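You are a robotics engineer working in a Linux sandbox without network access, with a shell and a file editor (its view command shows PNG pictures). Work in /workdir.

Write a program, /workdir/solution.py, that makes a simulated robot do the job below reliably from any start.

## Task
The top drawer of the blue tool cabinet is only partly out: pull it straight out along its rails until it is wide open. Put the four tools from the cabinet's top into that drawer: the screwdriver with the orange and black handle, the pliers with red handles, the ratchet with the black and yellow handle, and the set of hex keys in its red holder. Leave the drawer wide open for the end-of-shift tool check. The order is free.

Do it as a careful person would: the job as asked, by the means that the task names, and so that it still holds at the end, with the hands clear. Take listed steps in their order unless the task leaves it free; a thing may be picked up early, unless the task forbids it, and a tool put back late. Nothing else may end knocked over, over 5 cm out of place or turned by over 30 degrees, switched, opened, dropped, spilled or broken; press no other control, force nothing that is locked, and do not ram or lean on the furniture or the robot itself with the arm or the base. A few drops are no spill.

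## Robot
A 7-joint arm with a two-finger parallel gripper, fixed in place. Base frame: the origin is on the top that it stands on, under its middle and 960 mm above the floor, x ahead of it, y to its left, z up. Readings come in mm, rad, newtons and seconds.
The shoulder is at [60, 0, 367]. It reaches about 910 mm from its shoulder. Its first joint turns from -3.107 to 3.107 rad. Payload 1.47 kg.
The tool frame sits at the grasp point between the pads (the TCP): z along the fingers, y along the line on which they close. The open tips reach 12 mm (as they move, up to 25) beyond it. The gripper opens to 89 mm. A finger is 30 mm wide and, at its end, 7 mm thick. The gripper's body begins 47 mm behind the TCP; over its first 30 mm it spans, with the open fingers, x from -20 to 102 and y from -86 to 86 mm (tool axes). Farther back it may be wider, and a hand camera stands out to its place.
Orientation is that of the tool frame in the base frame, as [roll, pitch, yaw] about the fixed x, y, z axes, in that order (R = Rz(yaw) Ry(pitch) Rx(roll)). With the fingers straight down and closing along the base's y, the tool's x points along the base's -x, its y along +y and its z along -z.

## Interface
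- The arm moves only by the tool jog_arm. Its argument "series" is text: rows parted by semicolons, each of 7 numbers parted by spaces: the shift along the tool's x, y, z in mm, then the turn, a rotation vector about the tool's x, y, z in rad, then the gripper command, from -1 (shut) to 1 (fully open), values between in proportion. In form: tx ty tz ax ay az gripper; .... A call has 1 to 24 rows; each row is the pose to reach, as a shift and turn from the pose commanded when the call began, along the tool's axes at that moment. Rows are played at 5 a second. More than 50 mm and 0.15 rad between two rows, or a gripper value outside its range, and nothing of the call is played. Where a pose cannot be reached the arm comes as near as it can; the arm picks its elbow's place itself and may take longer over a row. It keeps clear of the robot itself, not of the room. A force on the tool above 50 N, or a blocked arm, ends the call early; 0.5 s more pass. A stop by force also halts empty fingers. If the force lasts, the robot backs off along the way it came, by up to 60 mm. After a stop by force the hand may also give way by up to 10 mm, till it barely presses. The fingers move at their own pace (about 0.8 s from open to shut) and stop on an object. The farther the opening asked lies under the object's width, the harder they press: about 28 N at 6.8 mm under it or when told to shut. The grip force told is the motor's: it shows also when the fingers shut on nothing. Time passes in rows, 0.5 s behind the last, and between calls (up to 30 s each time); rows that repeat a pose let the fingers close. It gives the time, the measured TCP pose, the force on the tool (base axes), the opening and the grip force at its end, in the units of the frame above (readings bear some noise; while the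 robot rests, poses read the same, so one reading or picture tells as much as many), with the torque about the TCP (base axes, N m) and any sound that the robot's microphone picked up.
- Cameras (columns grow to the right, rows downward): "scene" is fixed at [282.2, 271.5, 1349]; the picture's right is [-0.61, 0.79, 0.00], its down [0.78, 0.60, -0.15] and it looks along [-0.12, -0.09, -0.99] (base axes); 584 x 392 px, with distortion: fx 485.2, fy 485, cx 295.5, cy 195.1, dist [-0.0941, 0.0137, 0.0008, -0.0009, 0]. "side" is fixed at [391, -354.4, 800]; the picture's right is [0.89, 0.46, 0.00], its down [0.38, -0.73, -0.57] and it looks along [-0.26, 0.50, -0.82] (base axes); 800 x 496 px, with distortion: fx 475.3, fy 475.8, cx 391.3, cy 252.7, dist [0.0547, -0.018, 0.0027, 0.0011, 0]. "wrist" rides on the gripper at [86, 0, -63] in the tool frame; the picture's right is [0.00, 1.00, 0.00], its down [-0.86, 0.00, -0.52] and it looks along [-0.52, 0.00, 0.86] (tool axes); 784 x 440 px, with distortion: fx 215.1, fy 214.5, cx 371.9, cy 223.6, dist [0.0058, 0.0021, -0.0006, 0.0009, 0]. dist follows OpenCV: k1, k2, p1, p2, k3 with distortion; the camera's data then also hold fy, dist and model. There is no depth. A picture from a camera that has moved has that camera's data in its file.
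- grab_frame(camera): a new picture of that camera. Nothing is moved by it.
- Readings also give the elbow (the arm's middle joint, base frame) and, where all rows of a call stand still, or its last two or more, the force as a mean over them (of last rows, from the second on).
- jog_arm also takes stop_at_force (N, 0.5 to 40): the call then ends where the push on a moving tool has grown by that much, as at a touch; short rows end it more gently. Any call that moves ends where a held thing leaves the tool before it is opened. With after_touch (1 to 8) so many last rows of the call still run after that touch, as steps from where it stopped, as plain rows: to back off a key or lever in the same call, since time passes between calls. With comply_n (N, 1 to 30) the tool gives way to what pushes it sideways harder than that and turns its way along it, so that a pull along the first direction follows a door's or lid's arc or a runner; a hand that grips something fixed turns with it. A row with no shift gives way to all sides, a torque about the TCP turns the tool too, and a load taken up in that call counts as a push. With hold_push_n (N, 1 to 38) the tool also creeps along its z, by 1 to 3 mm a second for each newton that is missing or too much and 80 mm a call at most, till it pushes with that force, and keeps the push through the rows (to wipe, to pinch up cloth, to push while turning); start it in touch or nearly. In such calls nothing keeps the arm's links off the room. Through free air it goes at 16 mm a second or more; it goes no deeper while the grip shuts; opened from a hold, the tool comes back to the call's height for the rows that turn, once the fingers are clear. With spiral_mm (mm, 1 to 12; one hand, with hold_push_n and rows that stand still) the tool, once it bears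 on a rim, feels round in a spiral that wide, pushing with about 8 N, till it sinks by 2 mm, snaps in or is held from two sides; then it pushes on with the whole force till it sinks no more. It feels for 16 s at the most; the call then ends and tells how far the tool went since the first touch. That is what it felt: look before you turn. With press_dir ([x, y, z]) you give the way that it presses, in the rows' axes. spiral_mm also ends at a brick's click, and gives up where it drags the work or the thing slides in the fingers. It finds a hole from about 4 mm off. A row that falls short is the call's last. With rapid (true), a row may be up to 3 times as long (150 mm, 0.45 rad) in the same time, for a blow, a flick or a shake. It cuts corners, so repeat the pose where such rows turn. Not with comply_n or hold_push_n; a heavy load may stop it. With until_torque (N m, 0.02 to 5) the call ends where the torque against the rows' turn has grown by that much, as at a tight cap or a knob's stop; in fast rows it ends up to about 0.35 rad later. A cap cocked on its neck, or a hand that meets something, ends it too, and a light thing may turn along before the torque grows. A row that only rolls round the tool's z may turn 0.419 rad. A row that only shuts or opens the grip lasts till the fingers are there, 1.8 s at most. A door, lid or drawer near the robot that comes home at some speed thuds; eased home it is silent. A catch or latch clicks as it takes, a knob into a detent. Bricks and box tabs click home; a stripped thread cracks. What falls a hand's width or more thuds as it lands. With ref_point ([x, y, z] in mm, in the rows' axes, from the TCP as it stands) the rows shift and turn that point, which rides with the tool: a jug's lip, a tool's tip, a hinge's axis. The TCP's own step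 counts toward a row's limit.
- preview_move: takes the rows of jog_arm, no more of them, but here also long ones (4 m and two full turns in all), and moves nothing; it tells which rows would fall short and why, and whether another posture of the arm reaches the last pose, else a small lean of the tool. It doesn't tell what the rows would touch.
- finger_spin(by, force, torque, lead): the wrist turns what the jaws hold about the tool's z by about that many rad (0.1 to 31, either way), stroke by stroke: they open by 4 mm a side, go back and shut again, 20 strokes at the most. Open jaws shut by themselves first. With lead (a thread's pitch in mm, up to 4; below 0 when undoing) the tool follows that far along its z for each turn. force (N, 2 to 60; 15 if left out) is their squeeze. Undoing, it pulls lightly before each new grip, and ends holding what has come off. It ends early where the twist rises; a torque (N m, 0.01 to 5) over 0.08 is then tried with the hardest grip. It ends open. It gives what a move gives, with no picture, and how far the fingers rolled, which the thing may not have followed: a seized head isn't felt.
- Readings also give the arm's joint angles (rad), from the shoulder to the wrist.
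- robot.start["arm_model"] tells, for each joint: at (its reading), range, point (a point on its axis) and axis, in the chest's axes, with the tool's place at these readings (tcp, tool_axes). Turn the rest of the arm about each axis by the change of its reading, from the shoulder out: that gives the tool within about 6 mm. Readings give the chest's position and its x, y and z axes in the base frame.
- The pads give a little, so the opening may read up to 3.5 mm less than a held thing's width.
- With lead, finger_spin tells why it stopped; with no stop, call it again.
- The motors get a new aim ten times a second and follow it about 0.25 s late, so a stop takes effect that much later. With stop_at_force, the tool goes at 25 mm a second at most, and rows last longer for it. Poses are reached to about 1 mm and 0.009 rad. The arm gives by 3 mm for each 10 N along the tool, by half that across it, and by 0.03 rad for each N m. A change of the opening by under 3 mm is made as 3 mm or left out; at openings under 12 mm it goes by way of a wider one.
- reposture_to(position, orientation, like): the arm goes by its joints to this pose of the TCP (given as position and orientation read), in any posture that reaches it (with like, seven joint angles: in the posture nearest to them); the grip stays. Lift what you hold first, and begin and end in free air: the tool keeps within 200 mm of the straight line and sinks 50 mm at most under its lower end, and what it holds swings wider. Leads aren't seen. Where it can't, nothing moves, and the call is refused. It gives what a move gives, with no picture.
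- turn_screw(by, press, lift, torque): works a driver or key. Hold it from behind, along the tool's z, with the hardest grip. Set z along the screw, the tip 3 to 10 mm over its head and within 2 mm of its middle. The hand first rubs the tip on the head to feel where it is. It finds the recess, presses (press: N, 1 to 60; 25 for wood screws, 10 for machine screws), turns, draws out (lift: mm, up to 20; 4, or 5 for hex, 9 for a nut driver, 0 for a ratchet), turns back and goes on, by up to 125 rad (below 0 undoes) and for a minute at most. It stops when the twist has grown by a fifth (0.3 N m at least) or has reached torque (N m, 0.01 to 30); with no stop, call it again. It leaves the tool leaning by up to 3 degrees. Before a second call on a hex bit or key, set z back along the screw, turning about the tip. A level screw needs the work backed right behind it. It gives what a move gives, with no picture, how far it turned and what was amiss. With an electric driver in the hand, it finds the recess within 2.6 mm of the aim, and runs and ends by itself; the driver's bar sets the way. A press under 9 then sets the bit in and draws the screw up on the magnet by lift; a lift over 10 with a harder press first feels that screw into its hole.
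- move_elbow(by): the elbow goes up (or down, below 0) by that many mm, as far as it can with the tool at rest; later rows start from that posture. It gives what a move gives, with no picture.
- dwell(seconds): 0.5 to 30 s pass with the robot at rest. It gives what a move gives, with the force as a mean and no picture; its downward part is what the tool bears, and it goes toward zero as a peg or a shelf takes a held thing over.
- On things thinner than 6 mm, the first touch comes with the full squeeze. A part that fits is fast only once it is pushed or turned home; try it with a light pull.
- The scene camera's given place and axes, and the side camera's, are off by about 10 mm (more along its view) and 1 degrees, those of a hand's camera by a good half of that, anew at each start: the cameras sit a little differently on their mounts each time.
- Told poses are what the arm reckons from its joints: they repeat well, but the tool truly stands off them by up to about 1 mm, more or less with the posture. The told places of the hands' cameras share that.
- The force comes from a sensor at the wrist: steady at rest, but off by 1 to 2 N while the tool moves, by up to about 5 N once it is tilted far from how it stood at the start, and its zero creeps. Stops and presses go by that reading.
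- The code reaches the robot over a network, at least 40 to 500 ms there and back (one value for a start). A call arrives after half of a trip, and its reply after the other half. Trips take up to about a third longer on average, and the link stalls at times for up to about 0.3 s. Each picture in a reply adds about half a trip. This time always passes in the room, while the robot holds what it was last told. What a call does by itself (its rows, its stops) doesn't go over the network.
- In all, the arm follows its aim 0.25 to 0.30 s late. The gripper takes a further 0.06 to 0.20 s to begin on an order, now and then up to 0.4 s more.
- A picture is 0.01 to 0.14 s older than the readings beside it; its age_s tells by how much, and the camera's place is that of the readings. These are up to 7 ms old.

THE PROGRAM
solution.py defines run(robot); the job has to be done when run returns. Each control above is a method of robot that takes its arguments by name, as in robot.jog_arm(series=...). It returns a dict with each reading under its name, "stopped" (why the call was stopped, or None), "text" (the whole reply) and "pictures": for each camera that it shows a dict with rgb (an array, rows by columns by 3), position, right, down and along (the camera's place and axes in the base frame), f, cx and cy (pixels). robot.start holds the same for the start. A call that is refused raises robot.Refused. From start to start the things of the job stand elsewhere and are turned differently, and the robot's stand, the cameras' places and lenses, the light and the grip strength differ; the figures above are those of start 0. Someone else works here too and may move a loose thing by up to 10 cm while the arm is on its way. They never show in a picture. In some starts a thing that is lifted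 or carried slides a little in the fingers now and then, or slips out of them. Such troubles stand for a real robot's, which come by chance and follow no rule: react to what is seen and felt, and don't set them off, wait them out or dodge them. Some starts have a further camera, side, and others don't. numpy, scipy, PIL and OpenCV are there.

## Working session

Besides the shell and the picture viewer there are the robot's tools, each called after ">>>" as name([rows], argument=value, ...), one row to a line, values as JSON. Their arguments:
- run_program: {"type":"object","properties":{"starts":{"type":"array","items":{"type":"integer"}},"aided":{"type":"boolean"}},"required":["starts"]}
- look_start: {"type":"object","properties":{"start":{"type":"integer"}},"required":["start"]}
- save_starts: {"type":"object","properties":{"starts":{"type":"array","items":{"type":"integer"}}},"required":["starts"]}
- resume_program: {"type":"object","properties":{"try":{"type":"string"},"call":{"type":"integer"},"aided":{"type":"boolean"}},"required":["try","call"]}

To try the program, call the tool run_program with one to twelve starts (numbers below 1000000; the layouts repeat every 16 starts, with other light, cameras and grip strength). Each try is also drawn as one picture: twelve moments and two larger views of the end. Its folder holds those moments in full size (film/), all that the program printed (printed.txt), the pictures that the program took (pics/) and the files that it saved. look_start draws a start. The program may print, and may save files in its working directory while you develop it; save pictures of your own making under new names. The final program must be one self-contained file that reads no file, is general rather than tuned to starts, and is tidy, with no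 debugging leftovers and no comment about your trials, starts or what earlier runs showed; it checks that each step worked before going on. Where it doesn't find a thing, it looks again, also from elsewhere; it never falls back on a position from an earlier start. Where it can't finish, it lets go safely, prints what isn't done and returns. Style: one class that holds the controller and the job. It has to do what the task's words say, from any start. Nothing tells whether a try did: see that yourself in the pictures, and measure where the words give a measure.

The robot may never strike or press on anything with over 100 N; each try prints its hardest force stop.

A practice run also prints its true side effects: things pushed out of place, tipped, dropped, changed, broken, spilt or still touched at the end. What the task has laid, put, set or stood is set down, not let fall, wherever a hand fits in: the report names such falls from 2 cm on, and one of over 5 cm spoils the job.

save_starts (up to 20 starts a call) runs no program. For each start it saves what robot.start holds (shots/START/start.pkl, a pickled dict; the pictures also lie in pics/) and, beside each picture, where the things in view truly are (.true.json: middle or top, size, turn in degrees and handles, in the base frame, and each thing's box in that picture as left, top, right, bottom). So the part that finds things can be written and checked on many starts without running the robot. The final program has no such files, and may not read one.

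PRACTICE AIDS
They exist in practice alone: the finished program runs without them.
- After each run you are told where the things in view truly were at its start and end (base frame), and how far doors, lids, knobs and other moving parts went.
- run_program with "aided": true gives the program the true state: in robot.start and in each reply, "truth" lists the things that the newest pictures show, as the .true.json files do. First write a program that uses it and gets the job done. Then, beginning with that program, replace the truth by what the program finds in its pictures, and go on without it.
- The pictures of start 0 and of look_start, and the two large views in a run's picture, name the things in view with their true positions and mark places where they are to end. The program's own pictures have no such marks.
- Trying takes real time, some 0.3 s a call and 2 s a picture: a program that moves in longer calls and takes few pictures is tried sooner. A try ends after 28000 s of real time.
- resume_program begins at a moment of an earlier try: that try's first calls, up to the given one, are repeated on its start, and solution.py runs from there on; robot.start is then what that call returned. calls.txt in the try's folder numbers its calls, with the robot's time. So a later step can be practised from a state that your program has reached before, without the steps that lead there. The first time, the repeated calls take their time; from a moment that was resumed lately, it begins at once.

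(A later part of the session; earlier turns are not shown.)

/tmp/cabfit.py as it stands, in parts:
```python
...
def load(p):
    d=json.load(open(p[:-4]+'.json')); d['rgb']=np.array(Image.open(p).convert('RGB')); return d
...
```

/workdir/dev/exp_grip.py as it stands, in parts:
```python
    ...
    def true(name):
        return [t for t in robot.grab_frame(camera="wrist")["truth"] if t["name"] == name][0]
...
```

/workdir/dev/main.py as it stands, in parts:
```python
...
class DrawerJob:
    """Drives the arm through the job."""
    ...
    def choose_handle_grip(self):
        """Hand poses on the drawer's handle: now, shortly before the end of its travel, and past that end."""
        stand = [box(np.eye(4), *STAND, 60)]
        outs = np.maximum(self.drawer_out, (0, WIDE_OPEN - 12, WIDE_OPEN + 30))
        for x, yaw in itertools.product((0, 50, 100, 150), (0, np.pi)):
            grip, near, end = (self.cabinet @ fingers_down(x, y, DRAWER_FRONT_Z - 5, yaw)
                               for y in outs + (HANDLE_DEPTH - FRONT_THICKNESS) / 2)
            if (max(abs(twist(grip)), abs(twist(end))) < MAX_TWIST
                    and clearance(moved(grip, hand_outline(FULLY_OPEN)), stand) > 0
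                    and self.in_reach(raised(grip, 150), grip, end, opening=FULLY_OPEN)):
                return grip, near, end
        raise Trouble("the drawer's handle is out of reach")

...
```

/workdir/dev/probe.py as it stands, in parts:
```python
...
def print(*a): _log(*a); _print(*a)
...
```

```bash
cd /workdir && ls shots | wc -l && for d in shots/*; do ls $d/pics | grep -q side || echo "no side: $d"; done | head -20; ls runs | tail -8; cat dev/probe.py | head -80
```

```text
156
055_start1015
055_start1016
055_start1017
055_start1018
055_start1019
056_start1008
057_start1008
058_start1008


# ---- practice wrapper (not part of the final program) ----
import pickle as _pickle, time as _time
_NAMES = {"screwdriver": "cross screwdriver", "hex keys": "hex key set", "pliers": "pliers", "ratchet": "ratchet"}
_LOG = open("log.txt", "w"); _print = print
def _log(*a): _print(*a, file=_LOG, flush=True)
def print(*a): _log(*a); _print(*a)
class _Spy:
    def __init__(s, robot):
        s.r = robot; s.start = robot.start; s.Refused = robot.Refused; s.n = 0; s.truth = {}; s.t = 0; s.log = []; s.see(robot.start)
    def see(s, rep):
        for t in rep.get("truth", []): s.truth[t["name"]] = t
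    def __getattr__(s, name):
        def call(**kw):
            try: rep = getattr(s.r, name)(**kw)
            except s.r.Refused as e:
                print("  REFUSED", name, e); raise
            s.n += 1; s.see(rep)
            if name == "preview_move":
                if "short" in rep["text"]: _log(f"  {s.n} preview:", rep["text"][18:110])
            elif name != "grab_frame":
                s.t = rep["time_s"]
                extra = [l for l in rep["text"].split("\n") if l.split(":")[0] not in ("time_s","position","orientation","contact_force","torque","gripper_width","finger_force","joint angles","elbow","chest position","chest axes","joints allow a turn about the tool's z of")]
                extra = " ".join(extra).replace("the force on the tool changed by as much as was asked; the commanded pose now lies on the row's line, as far along as the tool got", "TOUCH")
                _log(f"  {s.n} {name[:4]} t{s.t:.0f}", np.round(rep["position"]).astype(int), "q", np.round(rep["joint angles"], 1), "F", np.round(rep["contact_force"], 1), "w", rep["gripper_width"], extra)
            return rep
        return call
_DATA = []
_refine = refine
_find_tool = find_tool
_area = None
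def find_tool(picture, camera, shape, area, known):
    global _area
    _area = area
    s = _find_tool(picture, camera, shape, area, known); _area = None
    return s
def refine(picture, camera, shape, place, known=()):
    s = _refine(picture, camera, shape, place, known); t = _job.robot.truth.get(_NAMES[shape.name]); e = ""
    if t:
        T = flat(*t["centre"], np.radians(t["yaw"])) @ flat(0, 8 * (shape.name == "pliers")); D = inverse(T) @ s.place
        e = f"err {D[0,3]:.1f} {D[1,3]:.1f} {np.degrees(heading(D)):.1f} truez {t['centre'][2]} tilt {t.get('tilt')}"
    frame, half = _area or (place, (14, 10))
    _DATA.append(dict(n=_job.robot.n, picture=picture, camera=camera, name=shape.name, frame=frame, half=half, truth=dict(_job.robot.truth), cab=_job.cabinet, hand=_job.hand, width=_job.width))
    if s.score > 0.4 or not _area: _log(f"  {_job.robot.n} see {shape.name}/{SHAPES.index(shape)} {s.score:.2f}", s.place[:3, 3].round(), f"{np.degrees(heading(s.place)):.0f}", e)
    return s
class _Job(DrawerJob):
    def measure_drawer(s, picture):
        ok = super().measure_drawer(picture); d = s.robot.truth.get("top tool cabinet drawer")
        _log("  drawer", ok, s.drawer_out, d and d["now"]); return ok
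    def find_cabinet(s):
        super().find_cabinet()
        print("CAB", s.cabinet[:2, 3].round(1), round(np.degrees(heading(s.cabinet)), 2), "mount", s.mount[:3, 3].round(1), np.degrees(Rotation.from_matrix(s.mount[:3, :3]).as_rotvec()).round(2))
    def choose_grasp(s, name):
        g = super().choose_grasp(name)
        if g is not None:
            D = inverse(s.seen[name].place) @ g.hand
            _log("  grasp", name, D[:3, 3].round(1), Rotation.from_matrix(D[:3, :3] @ np.diag([1, -1, -1])).as_euler("xyz").round(2), "open", round(g.opening), "twist", round(twist(g.hand), 2), "" if g.balanced else "DRAG")
        return g
    def slide(s, name, grasp):
        print("slide", name, grasp.balanced); return super().slide(name, grasp)
    def push(s, name):
        print("push", name); return super().push(name)
    def stow(s, name):
        _log("STOW", name); return super().stow(name)
def run(robot):
    global _job
    np.set_printoptions(suppress=True, linewidth=200)
    _job = _Job(_Spy(robot)); _job.run()
    _pickle.dump(_DATA, open("data.pkl", "wb"))
    print("cpu", round(_time.process_time(), 1))
```

```bash
cd /workdir && python - <<'E'
p='dev/main.py'; s=open(p).read()
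old="itertools.product((0, 50, 100, 150), (0, np.pi)):\n            grip, near, end"
new="itertools.product((0, 50, 100, 150, -50, -100, -150), (0, np.pi)):\n            grip, near, end"
assert s.count(old)==1
open(p,'w').write(s.replace(old,new))
E
cat > dev/noside.py <<'E'


# ---- practice wrapper (not part of the final program): hides the side camera ----
class _NoSide:
    def __init__(s, robot):
        s.r = robot
        s.start = dict(robot.start)
        s.start["pictures"] = {k: v for k, v in robot.start["pictures"].items() if k != "side"}
    def __getattr__(s, name):
        return getattr(s.r, name)
    def grab_frame(s, camera):
        assert camera != "side"
        return s.r.grab_frame(camera=camera)
def run(robot):
    DrawerJob(_NoSide(robot)).run()
E
cat dev/main.py dev/noside.py > solution.py && python -c "import ast;ast.parse(open('solution.py').read())" && diff dev/main.py dev/main_v6.py; python - <<'E'
import json,glob
f=sorted(glob.glob('/workdir/shots/0/pics/*scene*.true.json'))[0]
d=json.load(open(f))
for t in (d if isinstance(d,list) else d.get('things',d)):
    if 'drawer' in t['name']: print(t)
E
```

```text
794c794
<         for x, yaw in itertools.product((0, 50, 100, 150, -50, -100, -150), (0, np.pi)):
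---
>         for x, yaw in itertools.product((0, 50, 100, 150), (0, np.pi)):
{'name': 'top tool cabinet drawer', 'centre': [200.0, 209.0, -88.0], 'handles': [[200.0, 372.0, -48.0]], 'moves': 'slides', 'axis': [0.0, 1.0, 0.0], 'now': 130.0, 'shut_open': [0.0, 375.0], 'box': [236, 152, 406, 347]}
```

>>> run_program(starts=[1020,1021,1022,1023])

```text
start 1020: the program ran to its end; ended at 370 s after 232 calls; force stops 0; side effects: none; picture: runs/059_start1020/film.png
truly, at the start (base frame, mm): top tool cabinet drawer middle [200.0, 209.0, -88.0], slid to 130.0 (shut 0.0, open 375.0); cross screwdriver middle [450.0, 100.0, 15.0], turned 90.0 degrees; pliers middle [296.0, 52.0, 8.0], turned -174.0 degrees; ratchet middle [307.0, -58.0, 16.0], turned -19.0 degrees; hex key set middle [462.0, -146.0, 14.0], turned 86.0 degrees
truly, at the end (base frame, mm): top tool cabinet drawer middle [200.0, 454.0, -88.0], slid to 375.0 (shut 0.0, open 375.0); cross screwdriver middle [340.0, 490.0, -93.0], turned 0.0 degrees; top tool cabinet drawer inside top [200.0, 364.0, -108.0], turned -180.0 degrees; pliers middle [119.0, 429.0, -100.0], turned 179.0 degrees; ratchet middle [337.0, 419.0, -92.0], turned -1.0 degrees; hex key set middle [118.0, 492.0, -94.0], turned 180.0 degrees
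truly, parts that move: top tool cabinet drawer slides from 0 (shut) to 375 (open) mm: 130 at the start, 130 to 375 on the way, 375 at the end
Looking again: the pliers no longer lay where last seen.
Looking again: the grip on the pliers had the wrong width.
All four tools lie in the wide open drawer.

start 1021: the program ran to its end; ended at 368 s after 198 calls; force stops 0; side effects: none; picture: runs/059_start1021/film.png
truly, at the start (base frame, mm): top tool cabinet drawer middle [200.0, 209.0, -88.0], slid to 130.0 (shut 0.0, open 375.0); cross screwdriver middle [471.0, 100.0, 15.0], turned 96.0 degrees; top tool cabinet drawer inside top [200.0, 119.0, -108.0], turned 180.0 degrees; pliers middle [355.0, 81.0, 8.0], turned -64.0 degrees; ratchet middle [234.0, -140.0, 16.0], turned 80.0 degrees; hex key set middle [458.0, -148.0, 14.0], turned 159.0 degrees
truly, at the end (base frame, mm): top tool cabinet drawer middle [200.0, 454.0, -88.0], slid to 375.0 (shut 0.0, open 375.0); cross screwdriver middle [338.0, 489.0, -93.0], turned 1.0 degrees; top tool cabinet drawer inside top [200.0, 364.0, -108.0], turned 180.0 degrees; pliers middle [111.0, 411.0, -100.0], turned -1.0 degrees; ratchet middle [336.0, 419.0, -92.0], turned -180.0 degrees; hex key set middle [118.0, 489.0, -94.0], turned 180.0 degrees
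truly, parts that move: top tool cabinet drawer slides from 0 (shut) to 375 (open) mm: 130 at the start, 130 to 375 on the way, 375 at the end; second tool cabinet drawer slides from 0 (shut) to 375 (open) mm: 0 at the start, 0 to 0 on the way, 0 at the end; third tool cabinet drawer slides from 0 (shut) to 375 (open) mm: 0 at the start, 0 to 0 on the way, 0 at the end; fourth tool cabinet drawer slides from 0 (shut) to 375 (open) mm: 0 at the start, 0 to 0 on the way, 0 at the end
Looking again: a move ended early (stopped in row 1: the held thing left the tool; the commanded pose is now the measured one).
Looking again: a move ended early (stopped in row 19: the held thing left the tool; the commanded pose is now the measured one).
Looking again: a move ended early (stopped in row 8: the held thing left the tool; the commanded pose is now the measured one).
All four tools lie in the wide open drawer.

start 1022: the program ran to its end; ended at 227 s after 119 calls; force stops 0; side effects: none; picture: runs/059_start1022/film.png
truly, at the start (base frame, mm): top tool cabinet drawer middle [218.0, -64.0, -88.0], slid to 130.0 (shut 0.0, open 375.0); cross screwdriver middle [318.0, -318.0, 15.0], turned 45.0 degrees; pliers middle [244.0, -177.0, 8.0], turned 161.0 degrees; ratchet middle [41.0, -252.0, 16.0], turned -146.0 degrees; hex key set middle [45.0, -405.0, 14.0], turned 137.0 degrees
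truly, at the end (base frame, mm): top tool cabinet drawer middle [392.0, 109.0, -88.0], slid to 375.0 (shut 0.0, open 375.0); cross screwdriver middle [459.0, -6.0, -93.0], turned 134.0 degrees; top tool cabinet drawer inside top [328.0, 45.0, -108.0], turned 135.0 degrees; pliers middle [515.0, 46.0, -100.0], turned 134.0 degrees; ratchet middle [354.0, 196.0, -92.0], turned -45.0 degrees; hex key set middle [307.0, 145.0, -94.0], turned 135.0 degrees
truly, parts that move: top tool cabinet drawer slides from 0 (shut) to 375 (open) mm: 130 at the start, 130 to 375 on the way, 375 at the end
All four tools lie in the wide open drawer.

start 1023: the program ran to its end; ended at 292 s after 155 calls; force stops 0; side effects: none; picture: runs/059_start1023/film.png
truly, at the start (base frame, mm): top tool cabinet drawer middle [309.0, -200.0, -88.0], slid to 130.0 (shut 0.0, open 375.0); cross screwdriver middle [213.0, -327.0, 15.0], turned 141.0 degrees; pliers middle [196.0, -119.0, 8.0], turned 31.0 degrees; ratchet middle [4.0, -291.0, 16.0], turned -75.0 degrees; hex key set middle [-7.0, -453.0, 14.0], turned 26.0 degrees
truly, at the end (base frame, mm): top tool cabinet drawer middle [554.0, -200.0, -88.0], slid to 375.0 (shut 0.0, open 375.0); cross screwdriver middle [524.0, -115.0, -93.0], turned 86.0 degrees; top tool cabinet drawer inside top [464.0, -200.0, -108.0], turned 90.0 degrees; pliers middle [598.0, -118.0, -100.0], turned 91.0 degrees; ratchet middle [590.0, -335.0, -92.0], turned -90.0 degrees; hex key set middle [519.0, -338.0, -94.0], turned 90.0 degrees
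truly, parts that move: top tool cabinet drawer slides from 0 (shut) to 375 (open) mm: 130 at the start, 130 to 375 on the way, 375 at the end
Looking again: the screwdriver no longer lay where last seen.
All four tools lie in the wide open drawer.
```

```bash
cd /workdir && cp dev/main.py solution.py && cp dev/main.py dev/main_v7.py && python -c "import ast;ast.parse(open('solution.py').read())" && tail -4 solution.py && awk 'length>120' solution.py | wc -l && grep -nE "open\(|pickle|truth|json" solution.py
```

```text
def run(robot):
    DrawerJob(robot).run()
0
591:    def drawer_is_wide_open(self):
816:            if self.drawer_is_wide_open():
970:            if not self.drawer_is_wide_open():
```

>>> run_program(starts=[2008,2009,2010,2011,2012,2013,2014,2015,2016,2017,2018,2019])

```text
start 2008: the program ran to its end; ended at 280 s after 149 calls; force stops 0; side effects: none; picture: runs/060_start2008/film.png
truly, at the start (base frame, mm): top tool cabinet drawer middle [200.0, 209.0, -88.0], slid to 130.0 (shut 0.0, open 375.0); cross screwdriver middle [450.0, 100.0, 15.0], turned 90.0 degrees; top tool cabinet drawer inside top [200.0, 119.0, -108.0], turned 180.0 degrees; pliers middle [331.0, 16.0, 8.0], turned -179.0 degrees; ratchet middle [510.0, -69.0, 16.0], turned 91.0 degrees; hex key set middle [199.0, -74.0, 14.0], turned 50.0 degrees
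truly, at the end (base frame, mm): top tool cabinet drawer middle [200.0, 454.0, -88.0], slid to 375.0 (shut 0.0, open 375.0); cross screwdriver middle [343.0, 489.0, -93.0], turned 0.0 degrees; top tool cabinet drawer inside top [200.0, 364.0, -108.0], turned 180.0 degrees; pliers middle [343.0, 425.0, -100.0], turned 179.0 degrees; ratchet middle [118.0, 419.0, -92.0], turned -180.0 degrees; hex key set middle [123.0, 490.0, -94.0], turned 0.0 degrees
truly, parts that move: top tool cabinet drawer slides from 0 (shut) to 375 (open) mm: 130 at the start, 130 to 375 on the way, 375 at the end; second tool cabinet drawer slides from 0 (shut) to 375 (open) mm: 0 at the start, 0 to 0 on the way, 0 at the end; third tool cabinet drawer slides from 0 (shut) to 375 (open) mm: 0 at the start, 0 to 0 on the way, 0 at the end; fourth tool cabinet drawer slides from 0 (shut) to 375 (open) mm: 0 at the start, 0 to 0 on the way, 0 at the end
Looking again: a move ended early (stopped in row 9: the held thing left the tool; the commanded pose is now the measured one).
Looking again: the ratchet no longer lay where last seen.
All four tools lie in the wide open drawer.

start 2009: the program ran to its end; ended at 257 s after 122 calls; force stops 0; side effects: none; picture: runs/060_start2009/film.png
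truly, at the start (base frame, mm): top tool cabinet drawer middle [218.0, -64.0, -88.0], slid to 130.0 (shut 0.0, open 375.0); cross screwdriver middle [275.0, -350.0, 15.0], turned 98.0 degrees; pliers middle [25.0, -267.0, 8.0], turned -152.0 degrees; ratchet middle [141.0, -394.0, 16.0], turned 140.0 degrees; hex key set middle [123.0, -541.0, 14.0], turned -66.0 degrees
truly, at the end (base frame, mm): top tool cabinet drawer middle [392.0, 109.0, -88.0], slid to 375.0 (shut 0.0, open 375.0); cross screwdriver middle [508.0, 40.0, -93.0], turned 135.0 degrees; top tool cabinet drawer inside top [328.0, 45.0, -108.0], turned 135.0 degrees; pliers middle [456.0, -16.0, -100.0], turned -46.0 degrees; ratchet middle [354.0, 193.0, -92.0], turned 135.0 degrees; hex key set middle [306.0, 143.0, -94.0], turned -45.0 degrees
truly, parts that move: top tool cabinet drawer slides from 0 (shut) to 375 (open) mm: 130 at the start, 130 to 375 on the way, 375 at the end; second tool cabinet drawer slides from 0 (shut) to 375 (open) mm: 0 at the start, 0 to 0 on the way, 0 at the end; third tool cabinet drawer slides from 0 (shut) to 375 (open) mm: 0 at the start, 0 to 0 on the way, 0 at the end; fourth tool cabinet drawer slides from 0 (shut) to 375 (open) mm: 0 at the start, 0 to 0 on the way, 0 at the end
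All four tools lie in the wide open drawer.

start 2010: the program ran to its end; ended at 260 s after 141 calls; force stops 0; side effects: none; picture: runs/060_start2010/film.png
truly, at the start (base frame, mm): top tool cabinet drawer middle [200.0, 209.0, -88.0], slid to 130.0 (shut 0.0, open 375.0); cross screwdriver middle [464.0, -15.0, 15.0], turned 69.0 degrees; pliers middle [213.0, 114.0, 8.0], turned -34.0 degrees; ratchet middle [290.0, -73.0, 16.0], turned 8.0 degrees; hex key set middle [269.0, -164.0, 14.0], turned 140.0 degrees
truly, at the end (base frame, mm): top tool cabinet drawer middle [200.0, 454.0, -88.0], slid to 375.0 (shut 0.0, open 375.0); cross screwdriver middle [342.0, 487.0, -93.0], turned 0.0 degrees; top tool cabinet drawer inside top [200.0, 364.0, -108.0], turned 180.0 degrees; pliers middle [117.0, 411.0, -100.0], turned 1.0 degrees; ratchet middle [337.0, 418.0, -92.0], turned 0.0 degrees; hex key set middle [121.0, 489.0, -94.0], turned 179.0 degrees
truly, parts that move: top tool cabinet drawer slides from 0 (shut) to 375 (open) mm: 130 at the start, 130 to 375 on the way, 375 at the end
All four tools lie in the wide open drawer.

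start 2011: the program ran to its end; ended at 254 s after 138 calls; force stops 0; side effects: none; picture: runs/060_start2011/film.png
truly, at the start (base frame, mm): top tool cabinet drawer middle [324.0, 42.0, -88.0], slid to 130.0 (shut 0.0, open 375.0); cross screwdriver middle [424.0, -212.0, 15.0], turned 45.0 degrees; pliers middle [230.0, 29.0, 8.0], turned 134.0 degrees; ratchet middle [200.0, -206.0, 16.0], turned -29.0 degrees; hex key set middle [172.0, -370.0, 14.0], turned 87.0 degrees
truly, at the end (base frame, mm): top tool cabinet drawer middle [498.0, 215.0, -88.0], slid to 375.0 (shut 0.0, open 375.0); cross screwdriver middle [566.0, 98.0, -93.0], turned -45.0 degrees; top tool cabinet drawer inside top [434.0, 151.0, -108.0], turned 135.0 degrees; pliers middle [618.0, 155.0, -100.0], turned 134.0 degrees; ratchet middle [406.0, 254.0, -92.0], turned -44.0 degrees; hex key set middle [456.0, 301.0, -94.0], turned 136.0 degrees
truly, parts that move: top tool cabinet drawer slides from 0 (shut) to 375 (open) mm: 130 at the start, 129.9 to 375 on the way, 375 at the end
All four tools lie in the wide open drawer.

start 2012: the program ran to its end; ended at 235 s after 119 calls; force stops 0; side effects: none; picture: runs/060_start2012/film.png
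truly, at the start (base frame, mm): top tool cabinet drawer middle [200.0, 209.0, -88.0], slid to 130.0 (shut 0.0, open 375.0); cross screwdriver middle [450.0, 100.0, 15.0], turned 90.0 degrees; pliers middle [296.0, 52.0, 8.0], turned -174.0 degrees; ratchet middle [307.0, -58.0, 16.0], turned -19.0 degrees; hex key set middle [462.0, -146.0, 14.0], turned 86.0 degrees
truly, at the end (base frame, mm): top tool cabinet drawer middle [200.0, 454.0, -88.0], slid to 375.0 (shut 0.0, open 375.0); cross screwdriver middle [337.0, 489.0, -93.0], turned -1.0 degrees; top tool cabinet drawer inside top [200.0, 364.0, -108.0], turned 180.0 degrees; pliers middle [337.0, 426.0, -100.0], turned -179.0 degrees; ratchet middle [114.0, 491.0, -92.0], turned 0.0 degrees; hex key set middle [119.0, 420.0, -94.0], turned 180.0 degrees
truly, parts that move: top tool cabinet drawer slides from 0 (shut) to 375 (open) mm: 130 at the start, 130 to 375 on the way, 375 at the end; second tool cabinet drawer slides from 0 (shut) to 375 (open) mm: 0 at the start, 0 to 0 on the way, 0 at the end; third tool cabinet drawer slides from 0 (shut) to 375 (open) mm: 0 at the start, 0 to 0 on the way, 0 at the end; fourth tool cabinet drawer slides from 0 (shut) to 375 (open) mm: 0 at the start, 0 to 0 on the way, 0 at the end
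All four tools lie in the wide open drawer.

start 2013: the program ran to its end; ended at 267 s after 155 calls; force stops 0; side effects: none; picture: runs/060_start2013/film.png
truly, at the start (base frame, mm): top tool cabinet drawer middle [200.0, 209.0, -88.0], slid to 130.0 (shut 0.0, open 375.0); cross screwdriver middle [471.0, 100.0, 15.0], turned 96.0 degrees; pliers middle [355.0, 81.0, 8.0], turned -64.0 degrees; ratchet middle [234.0, -140.0, 16.0], turned 80.0 degrees; hex key set middle [458.0, -148.0, 14.0], turned 159.0 degrees
truly, at the end (base frame, mm): top tool cabinet drawer middle [200.0, 454.0, -88.0], slid to 375.0 (shut 0.0, open 375.0); cross screwdriver middle [336.0, 488.0, -93.0], turned 1.0 degrees; top tool cabinet drawer inside top [200.0, 364.0, -108.0], turned 180.0 degrees; pliers middle [331.0, 409.0, -100.0], turned 0.0 degrees; ratchet middle [112.0, 487.0, -92.0], turned -179.0 degrees; hex key set middle [115.0, 417.0, -94.0], turned 180.0 degrees
truly, parts that move: top tool cabinet drawer slides from 0 (shut) to 375 (open) mm: 130 at the start, 129.2 to 375 on the way, 375 at the end; second tool cabinet drawer slides from 0 (shut) to 375 (open) mm: 0 at the start, 0 to 0 on the way, 0 at the end; third tool cabinet drawer slides from 0 (shut) to 375 (open) mm: 0 at the start, 0 to 0 on the way, 0 at the end; fourth tool cabinet drawer slides from 0 (shut) to 375 (open) mm: 0 at the start, 0 to 0 on the way, 0 at the end
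Looking again: the ratchet no longer lay where last seen.
Looking again: a move ended early (stopped in row 3: the held thing left the tool; the commanded pose is now the measured one).
All four tools lie in the wide open drawer.

start 2014: the program ran to its end; ended at 216 s after 120 calls; force stops 0; side effects: none; picture: runs/060_start2014/film.png
truly, at the start (base frame, mm): top tool cabinet drawer middle [218.0, -64.0, -88.0], slid to 130.0 (shut 0.0, open 375.0); cross screwdriver middle [318.0, -318.0, 15.0], turned 45.0 degrees; top tool cabinet drawer inside top [155.0, -128.0, -108.0], turned 135.0 degrees; pliers middle [244.0, -177.0, 8.0], turned 161.0 degrees; ratchet middle [41.0, -252.0, 16.0], turned -146.0 degrees; hex key set middle [45.0, -405.0, 14.0], turned 137.0 degrees
truly, at the end (base frame, mm): top tool cabinet drawer middle [392.0, 109.0, -88.0], slid to 375.0 (shut 0.0, open 375.0); cross screwdriver middle [465.0, -15.0, -93.0], turned 135.0 degrees; top tool cabinet drawer inside top [328.0, 45.0, -108.0], turned 135.0 degrees; pliers middle [527.0, 34.0, -100.0], turned 134.0 degrees; ratchet middle [363.0, 193.0, -92.0], turned -46.0 degrees; hex key set middle [315.0, 141.0, -94.0], turned 134.0 degrees
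truly, parts that move: top tool cabinet drawer slides from 0 (shut) to 375 (open) mm: 130 at the start, 130 to 375 on the way, 375 at the end; second tool cabinet drawer slides from 0 (shut) to 375 (open) mm: 0 at the start, 0 to 0 on the way, 0 at the end; third tool cabinet drawer slides from 0 (shut) to 375 (open) mm: 0 at the start, 0 to 0 on the way, 0 at the end; fourth tool cabinet drawer slides from 0 (shut) to 375 (open) mm: 0 at the start, 0 to 0 on the way, 0 at the end
All four tools lie in the wide open drawer.

start 2015: the program ran to its end; ended at 298 s after 142 calls; force stops 0; side effects: none; picture: runs/060_start2015/film.png
truly, at the start (base frame, mm): top tool cabinet drawer middle [309.0, -200.0, -88.0], slid to 130.0 (shut 0.0, open 375.0); cross screwdriver middle [213.0, -327.0, 15.0], turned 141.0 degrees; pliers middle [196.0, -119.0, 8.0], turned 31.0 degrees; ratchet middle [4.0, -291.0, 16.0], turned -75.0 degrees; hex key set middle [-7.0, -453.0, 14.0], turned 26.0 degrees
truly, at the end (base frame, mm): top tool cabinet drawer middle [554.0, -200.0, -88.0], slid to 375.0 (shut 0.0, open 375.0); cross screwdriver middle [591.0, -329.0, -93.0], turned 90.0 degrees; top tool cabinet drawer inside top [464.0, -200.0, -108.0], turned 90.0 degrees; pliers middle [524.0, -113.0, -100.0], turned 91.0 degrees; ratchet middle [519.0, -330.0, -92.0], turned -89.0 degrees; hex key set middle [587.0, -112.0, -94.0], turned 90.0 degrees
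truly, parts that move: top tool cabinet drawer slides from 0 (shut) to 375 (open) mm: 130 at the start, 130 to 375 on the way, 375 at the end; second tool cabinet drawer slides from 0 (shut) to 375 (open) mm: 0 at the start, 0 to 0 on the way, 0 at the end; third tool cabinet drawer slides from 0 (shut) to 375 (open) mm: 0 at the start, 0 to 0 on the way, 0 at the end; fourth tool cabinet drawer slides from 0 (shut) to 375 (open) mm: 0 at the start, 0 to 0 on the way, 0 at the end
All four tools lie in the wide open drawer.

start 2016: the program ran to its end; ended at 242 s after 130 calls; force stops 0; side effects: none; picture: runs/060_start2016/film.png
truly, at the start (base frame, mm): top tool cabinet drawer middle [200.0, 209.0, -88.0], slid to 130.0 (shut 0.0, open 375.0); cross screwdriver middle [471.0, 94.0, 15.0], turned -112.0 degrees; pliers middle [247.0, 97.0, 8.0], turned -160.0 degrees; ratchet middle [390.0, -120.0, 16.0], turned 129.0 degrees; hex key set middle [259.0, -118.0, 14.0], turned 88.0 degrees
truly, at the end (base frame, mm): top tool cabinet drawer middle [200.0, 454.0, -88.0], slid to 375.0 (shut 0.0, open 375.0); cross screwdriver middle [118.0, 418.0, -93.0], turned 179.0 degrees; top tool cabinet drawer inside top [200.0, 364.0, -108.0], turned 180.0 degrees; pliers middle [346.0, 497.0, -100.0], turned 180.0 degrees; ratchet middle [118.0, 492.0, -92.0], turned 180.0 degrees; hex key set middle [343.0, 419.0, -94.0], turned 180.0 degrees
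truly, parts that move: top tool cabinet drawer slides from 0 (shut) to 375 (open) mm: 130 at the start, 130 to 375 on the way, 375 at the end; second tool cabinet drawer slides from 0 (shut) to 375 (open) mm: 0 at the start, 0 to 0 on the way, 0 at the end; third tool cabinet drawer slides from 0 (shut) to 375 (open) mm: 0 at the start, 0 to 0 on the way, 0 at the end; fourth tool cabinet drawer slides from 0 (shut) to 375 (open) mm: 0 at the start, 0 to 0 on the way, 0 at the end
Looking again: the screwdriver no longer lay where last seen.
All four tools lie in the wide open drawer.

start 2017: the program ran to its end; ended at 280 s after 166 calls; force stops 0; side effects: none; picture: runs/060_start2017/film.png
truly, at the start (base frame, mm): top tool cabinet drawer middle [289.0, 6.0, -88.0], slid to 130.0 (shut 0.0, open 375.0); cross screwdriver middle [402.0, -266.0, 15.0], turned -108.0 degrees; pliers middle [234.0, -340.0, 8.0], turned -74.0 degrees; ratchet middle [179.0, -141.0, 16.0], turned 51.0 degrees; hex key set middle [178.0, -431.0, 14.0], turned -39.0 degrees
truly, at the end (base frame, mm): top tool cabinet drawer middle [462.0, 180.0, -88.0], slid to 375.0 (shut 0.0, open 375.0); cross screwdriver middle [588.0, 106.0, -93.0], turned -43.0 degrees; top tool cabinet drawer inside top [399.0, 116.0, -108.0], turned 135.0 degrees; pliers middle [425.0, 259.0, -100.0], turned -45.0 degrees; ratchet middle [381.0, 215.0, -92.0], turned -45.0 degrees; hex key set middle [538.0, 56.0, -94.0], turned -46.0 degrees
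truly, parts that move: top tool cabinet drawer slides from 0 (shut) to 375 (open) mm: 130 at the start, 130 to 375 on the way, 375 at the end
Looking again: a move ended early (stopped in row 4: the held thing left the tool; the commanded pose is now the measured one).
Looking again: the fingers met something on their way down to the pliers.
All four tools lie in the wide open drawer.

start 2018: the program ran to its end; ended at 325 s after 175 calls; force stops 0; side effects: none; picture: runs/060_start2018/film.png
truly, at the start (base frame, mm): top tool cabinet drawer middle [360.0, 77.0, -88.0], slid to 130.0 (shut 0.0, open 375.0); cross screwdriver middle [460.0, -176.0, 15.0], turned 45.0 degrees; top tool cabinet drawer inside top [296.0, 14.0, -108.0], turned 135.0 degrees; pliers middle [236.0, 32.0, 8.0], turned -85.0 degrees; ratchet middle [265.0, -233.0, 16.0], turned 119.0 degrees; hex key set middle [279.0, -399.0, 14.0], turned -2.0 degrees
truly, at the end (base frame, mm): top tool cabinet drawer middle [533.0, 250.0, -88.0], slid to 375.0 (shut 0.0, open 375.0); cross screwdriver middle [655.0, 181.0, -93.0], turned -44.0 degrees; top tool cabinet drawer inside top [469.0, 187.0, -108.0], turned 135.0 degrees; pliers middle [439.0, 284.0, -100.0], turned -45.0 degrees; ratchet middle [604.0, 131.0, -92.0], turned 136.0 degrees; hex key set middle [497.0, 336.0, -94.0], turned -45.0 degrees
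truly, parts that move: top tool cabinet drawer slides from 0 (shut) to 375 (open) mm: 130 at the start, 130 to 375 on the way, 375 at the end; second tool cabinet drawer slides from 0 (shut) to 375 (open) mm: 0 at the start, 0 to 0 on the way, 0 at the end; third tool cabinet drawer slides from 0 (shut) to 375 (open) mm: 0 at the start, 0 to 0 on the way, 0 at the end; fourth tool cabinet drawer slides from 0 (shut) to 375 (open) mm: 0 at the start, 0 to 0 on the way, 0 at the end
Looking again: a move ended early (stopped in row 8: the held thing left the tool; the commanded pose is now the measured one).
Looking again: a move ended early (stopped in row 4: the held thing left the tool; the commanded pose is now the measured one).
Looking again: a move ended early (stopped in row 16: the held thing left the tool; the commanded pose is now the measured one).
All four tools lie in the wide open drawer.

start 2019: the program ran to its end; ended at 253 s after 156 calls; force stops 0; side effects: none; picture: runs/060_start2019/film.png
truly, at the start (base frame, mm): top tool cabinet drawer middle [200.0, 209.0, -88.0], slid to 130.0 (shut 0.0, open 375.0); cross screwdriver middle [484.0, 53.0, 15.0], turned -97.0 degrees; pliers middle [382.0, 106.0, 8.0], turned -96.0 degrees; ratchet middle [282.0, 33.0, 16.0], turned -90.0 degrees; hex key set middle [448.0, -94.0, 14.0], turned 10.0 degrees
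truly, at the end (base frame, mm): top tool cabinet drawer middle [200.0, 454.0, -88.0], slid to 375.0 (shut 0.0, open 375.0); cross screwdriver middle [339.0, 418.0, -93.0], turned -180.0 degrees; top tool cabinet drawer inside top [200.0, 364.0, -108.0], turned 180.0 degrees; pliers middle [341.0, 496.0, -100.0], turned 180.0 degrees; ratchet middle [117.0, 491.0, -92.0], turned 0.0 degrees; hex key set middle [122.0, 420.0, -90.0], turned -1.0 degrees
truly, parts that move: top tool cabinet drawer slides from 0 (shut) to 375 (open) mm: 130 at the start, 130 to 375 on the way, 375 at the end; second tool cabinet drawer slides from 0 (shut) to 375 (open) mm: 0 at the start, 0 to 0 on the way, 0 at the end; third tool cabinet drawer slides from 0 (shut) to 375 (open) mm: 0 at the start, 0 to 0 on the way, 0 at the end; fourth tool cabinet drawer slides from 0 (shut) to 375 (open) mm: 0 at the start, 0 to 0 on the way, 0 at the end
Looking again: a move ended early (stopped in row 12: the held thing left the tool; the commanded pose is now the measured one).
Looking again: a move ended early (stopped in row 11: the held thing left the tool; the commanded pose is now the measured one).
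All four tools lie in the wide open drawer.
```

View /workdir/runs/060_start2019/film.png

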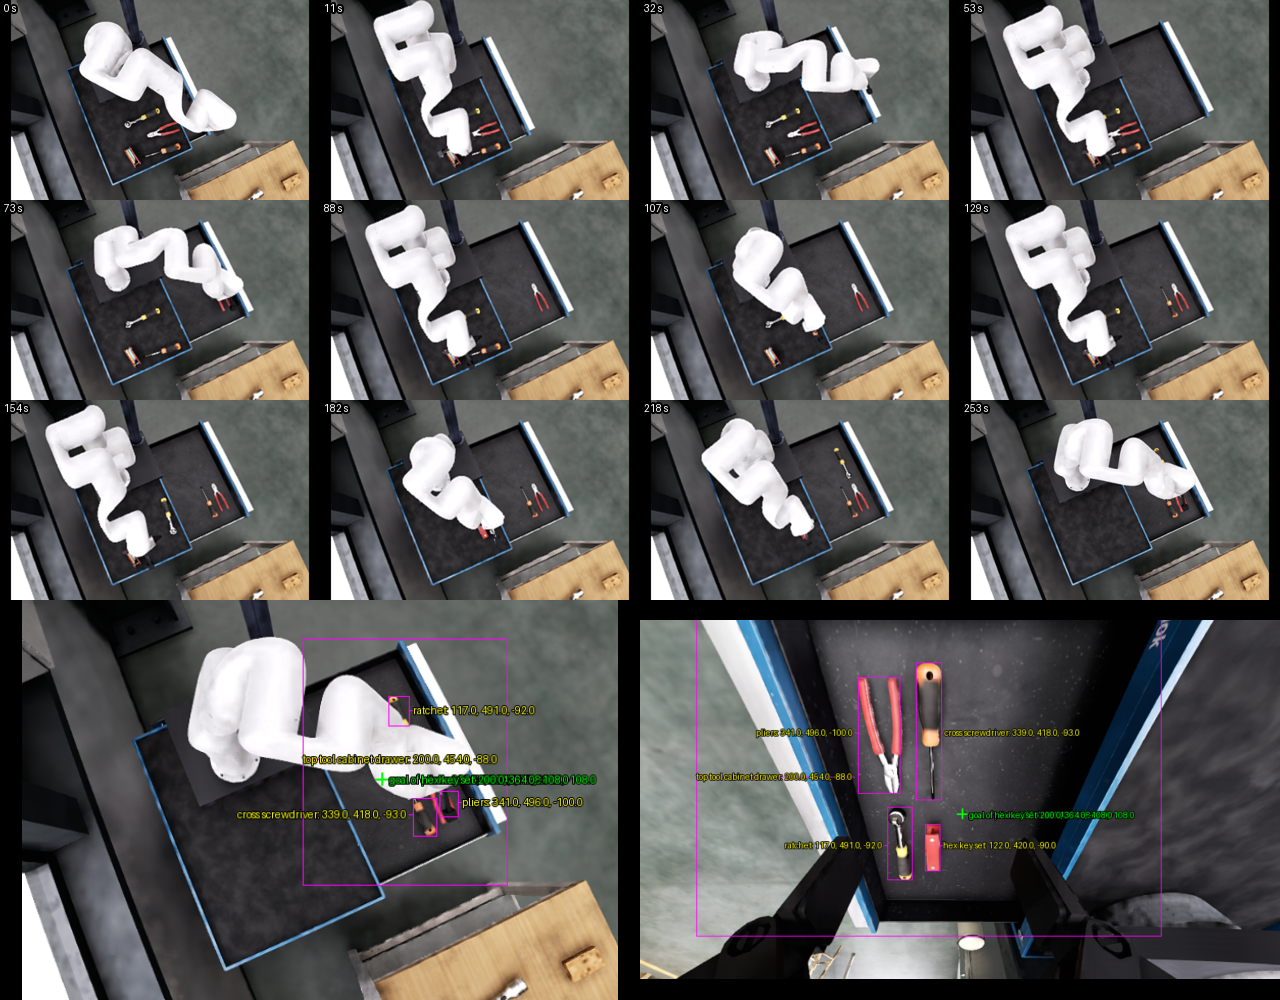

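View /workdir/runs/060_start2018/film.png

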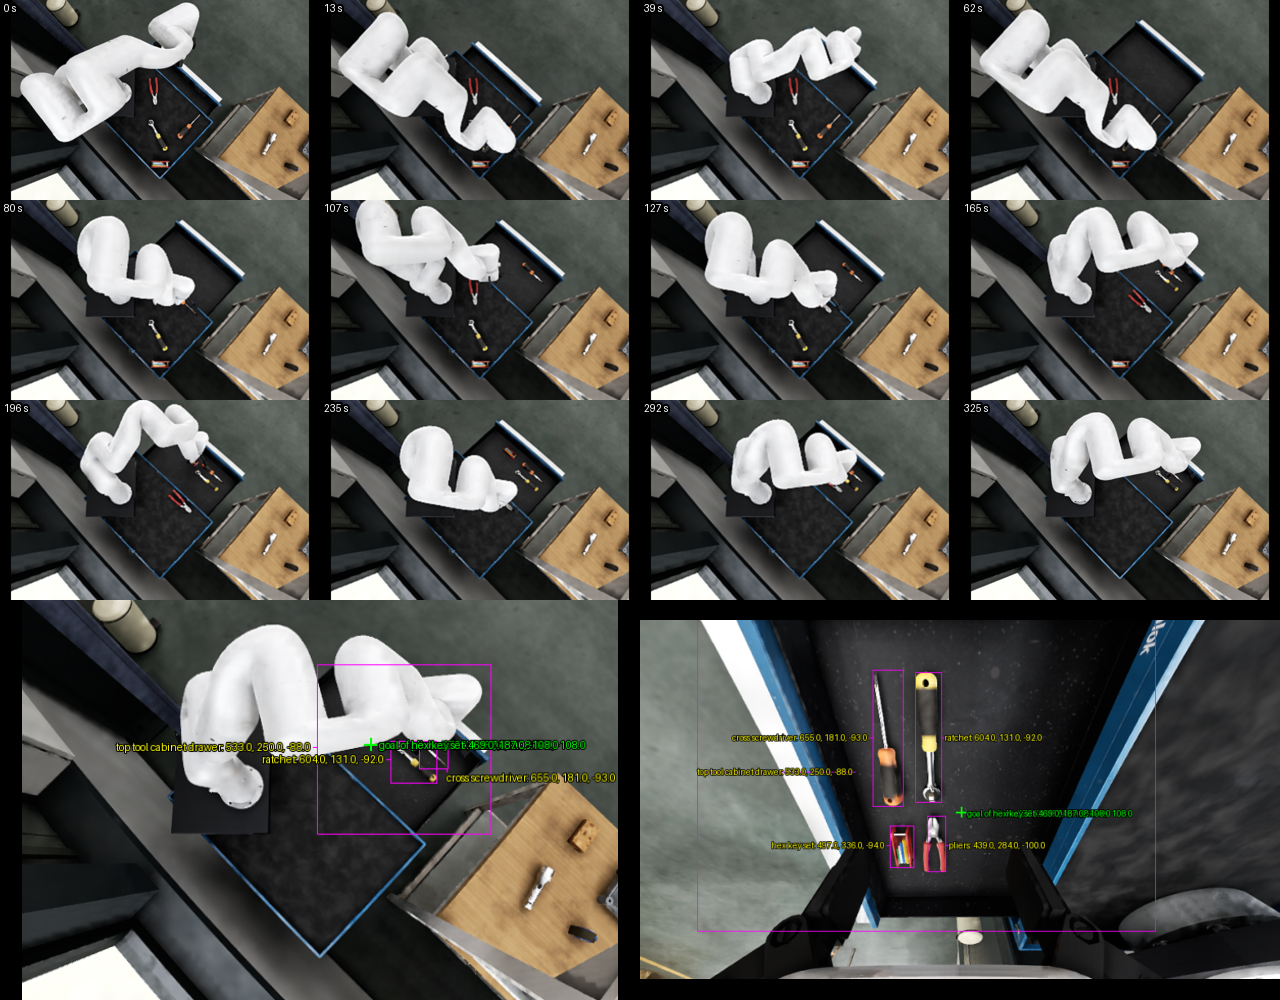

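```bash
cd /workdir && cmp solution.py dev/main.py && echo "solution.py is the clean file"; for d in runs/060_*; do echo "$d slips=$(grep -c 'held thing left' $d/printed.txt) other=$(grep 'Looking' $d/printed.txt | grep -vc 'held thing left')"; done; ls runs/060_start2019/pics | tail -8
```

```text
solution.py is the clean file
runs/060_start2008 slips=1 other=1
runs/060_start2009 slips=0 other=0
runs/060_start2010 slips=0 other=0
runs/060_start2011 slips=0 other=0
runs/060_start2012 slips=0 other=0
runs/060_start2013 slips=1 other=1
runs/060_start2014 slips=0 other=0
runs/060_start2015 slips=0 other=0
runs/060_start2016 slips=0 other=1
runs/060_start2017 slips=1 other=1
runs/060_start2018 slips=3 other=0
runs/060_start2019 slips=2 other=0
169_wrist.json
169_wrist.png
181_wrist.json
181_wrist.png
185_wrist.json
185_wrist.png
187_wrist.json
187_wrist.png
```

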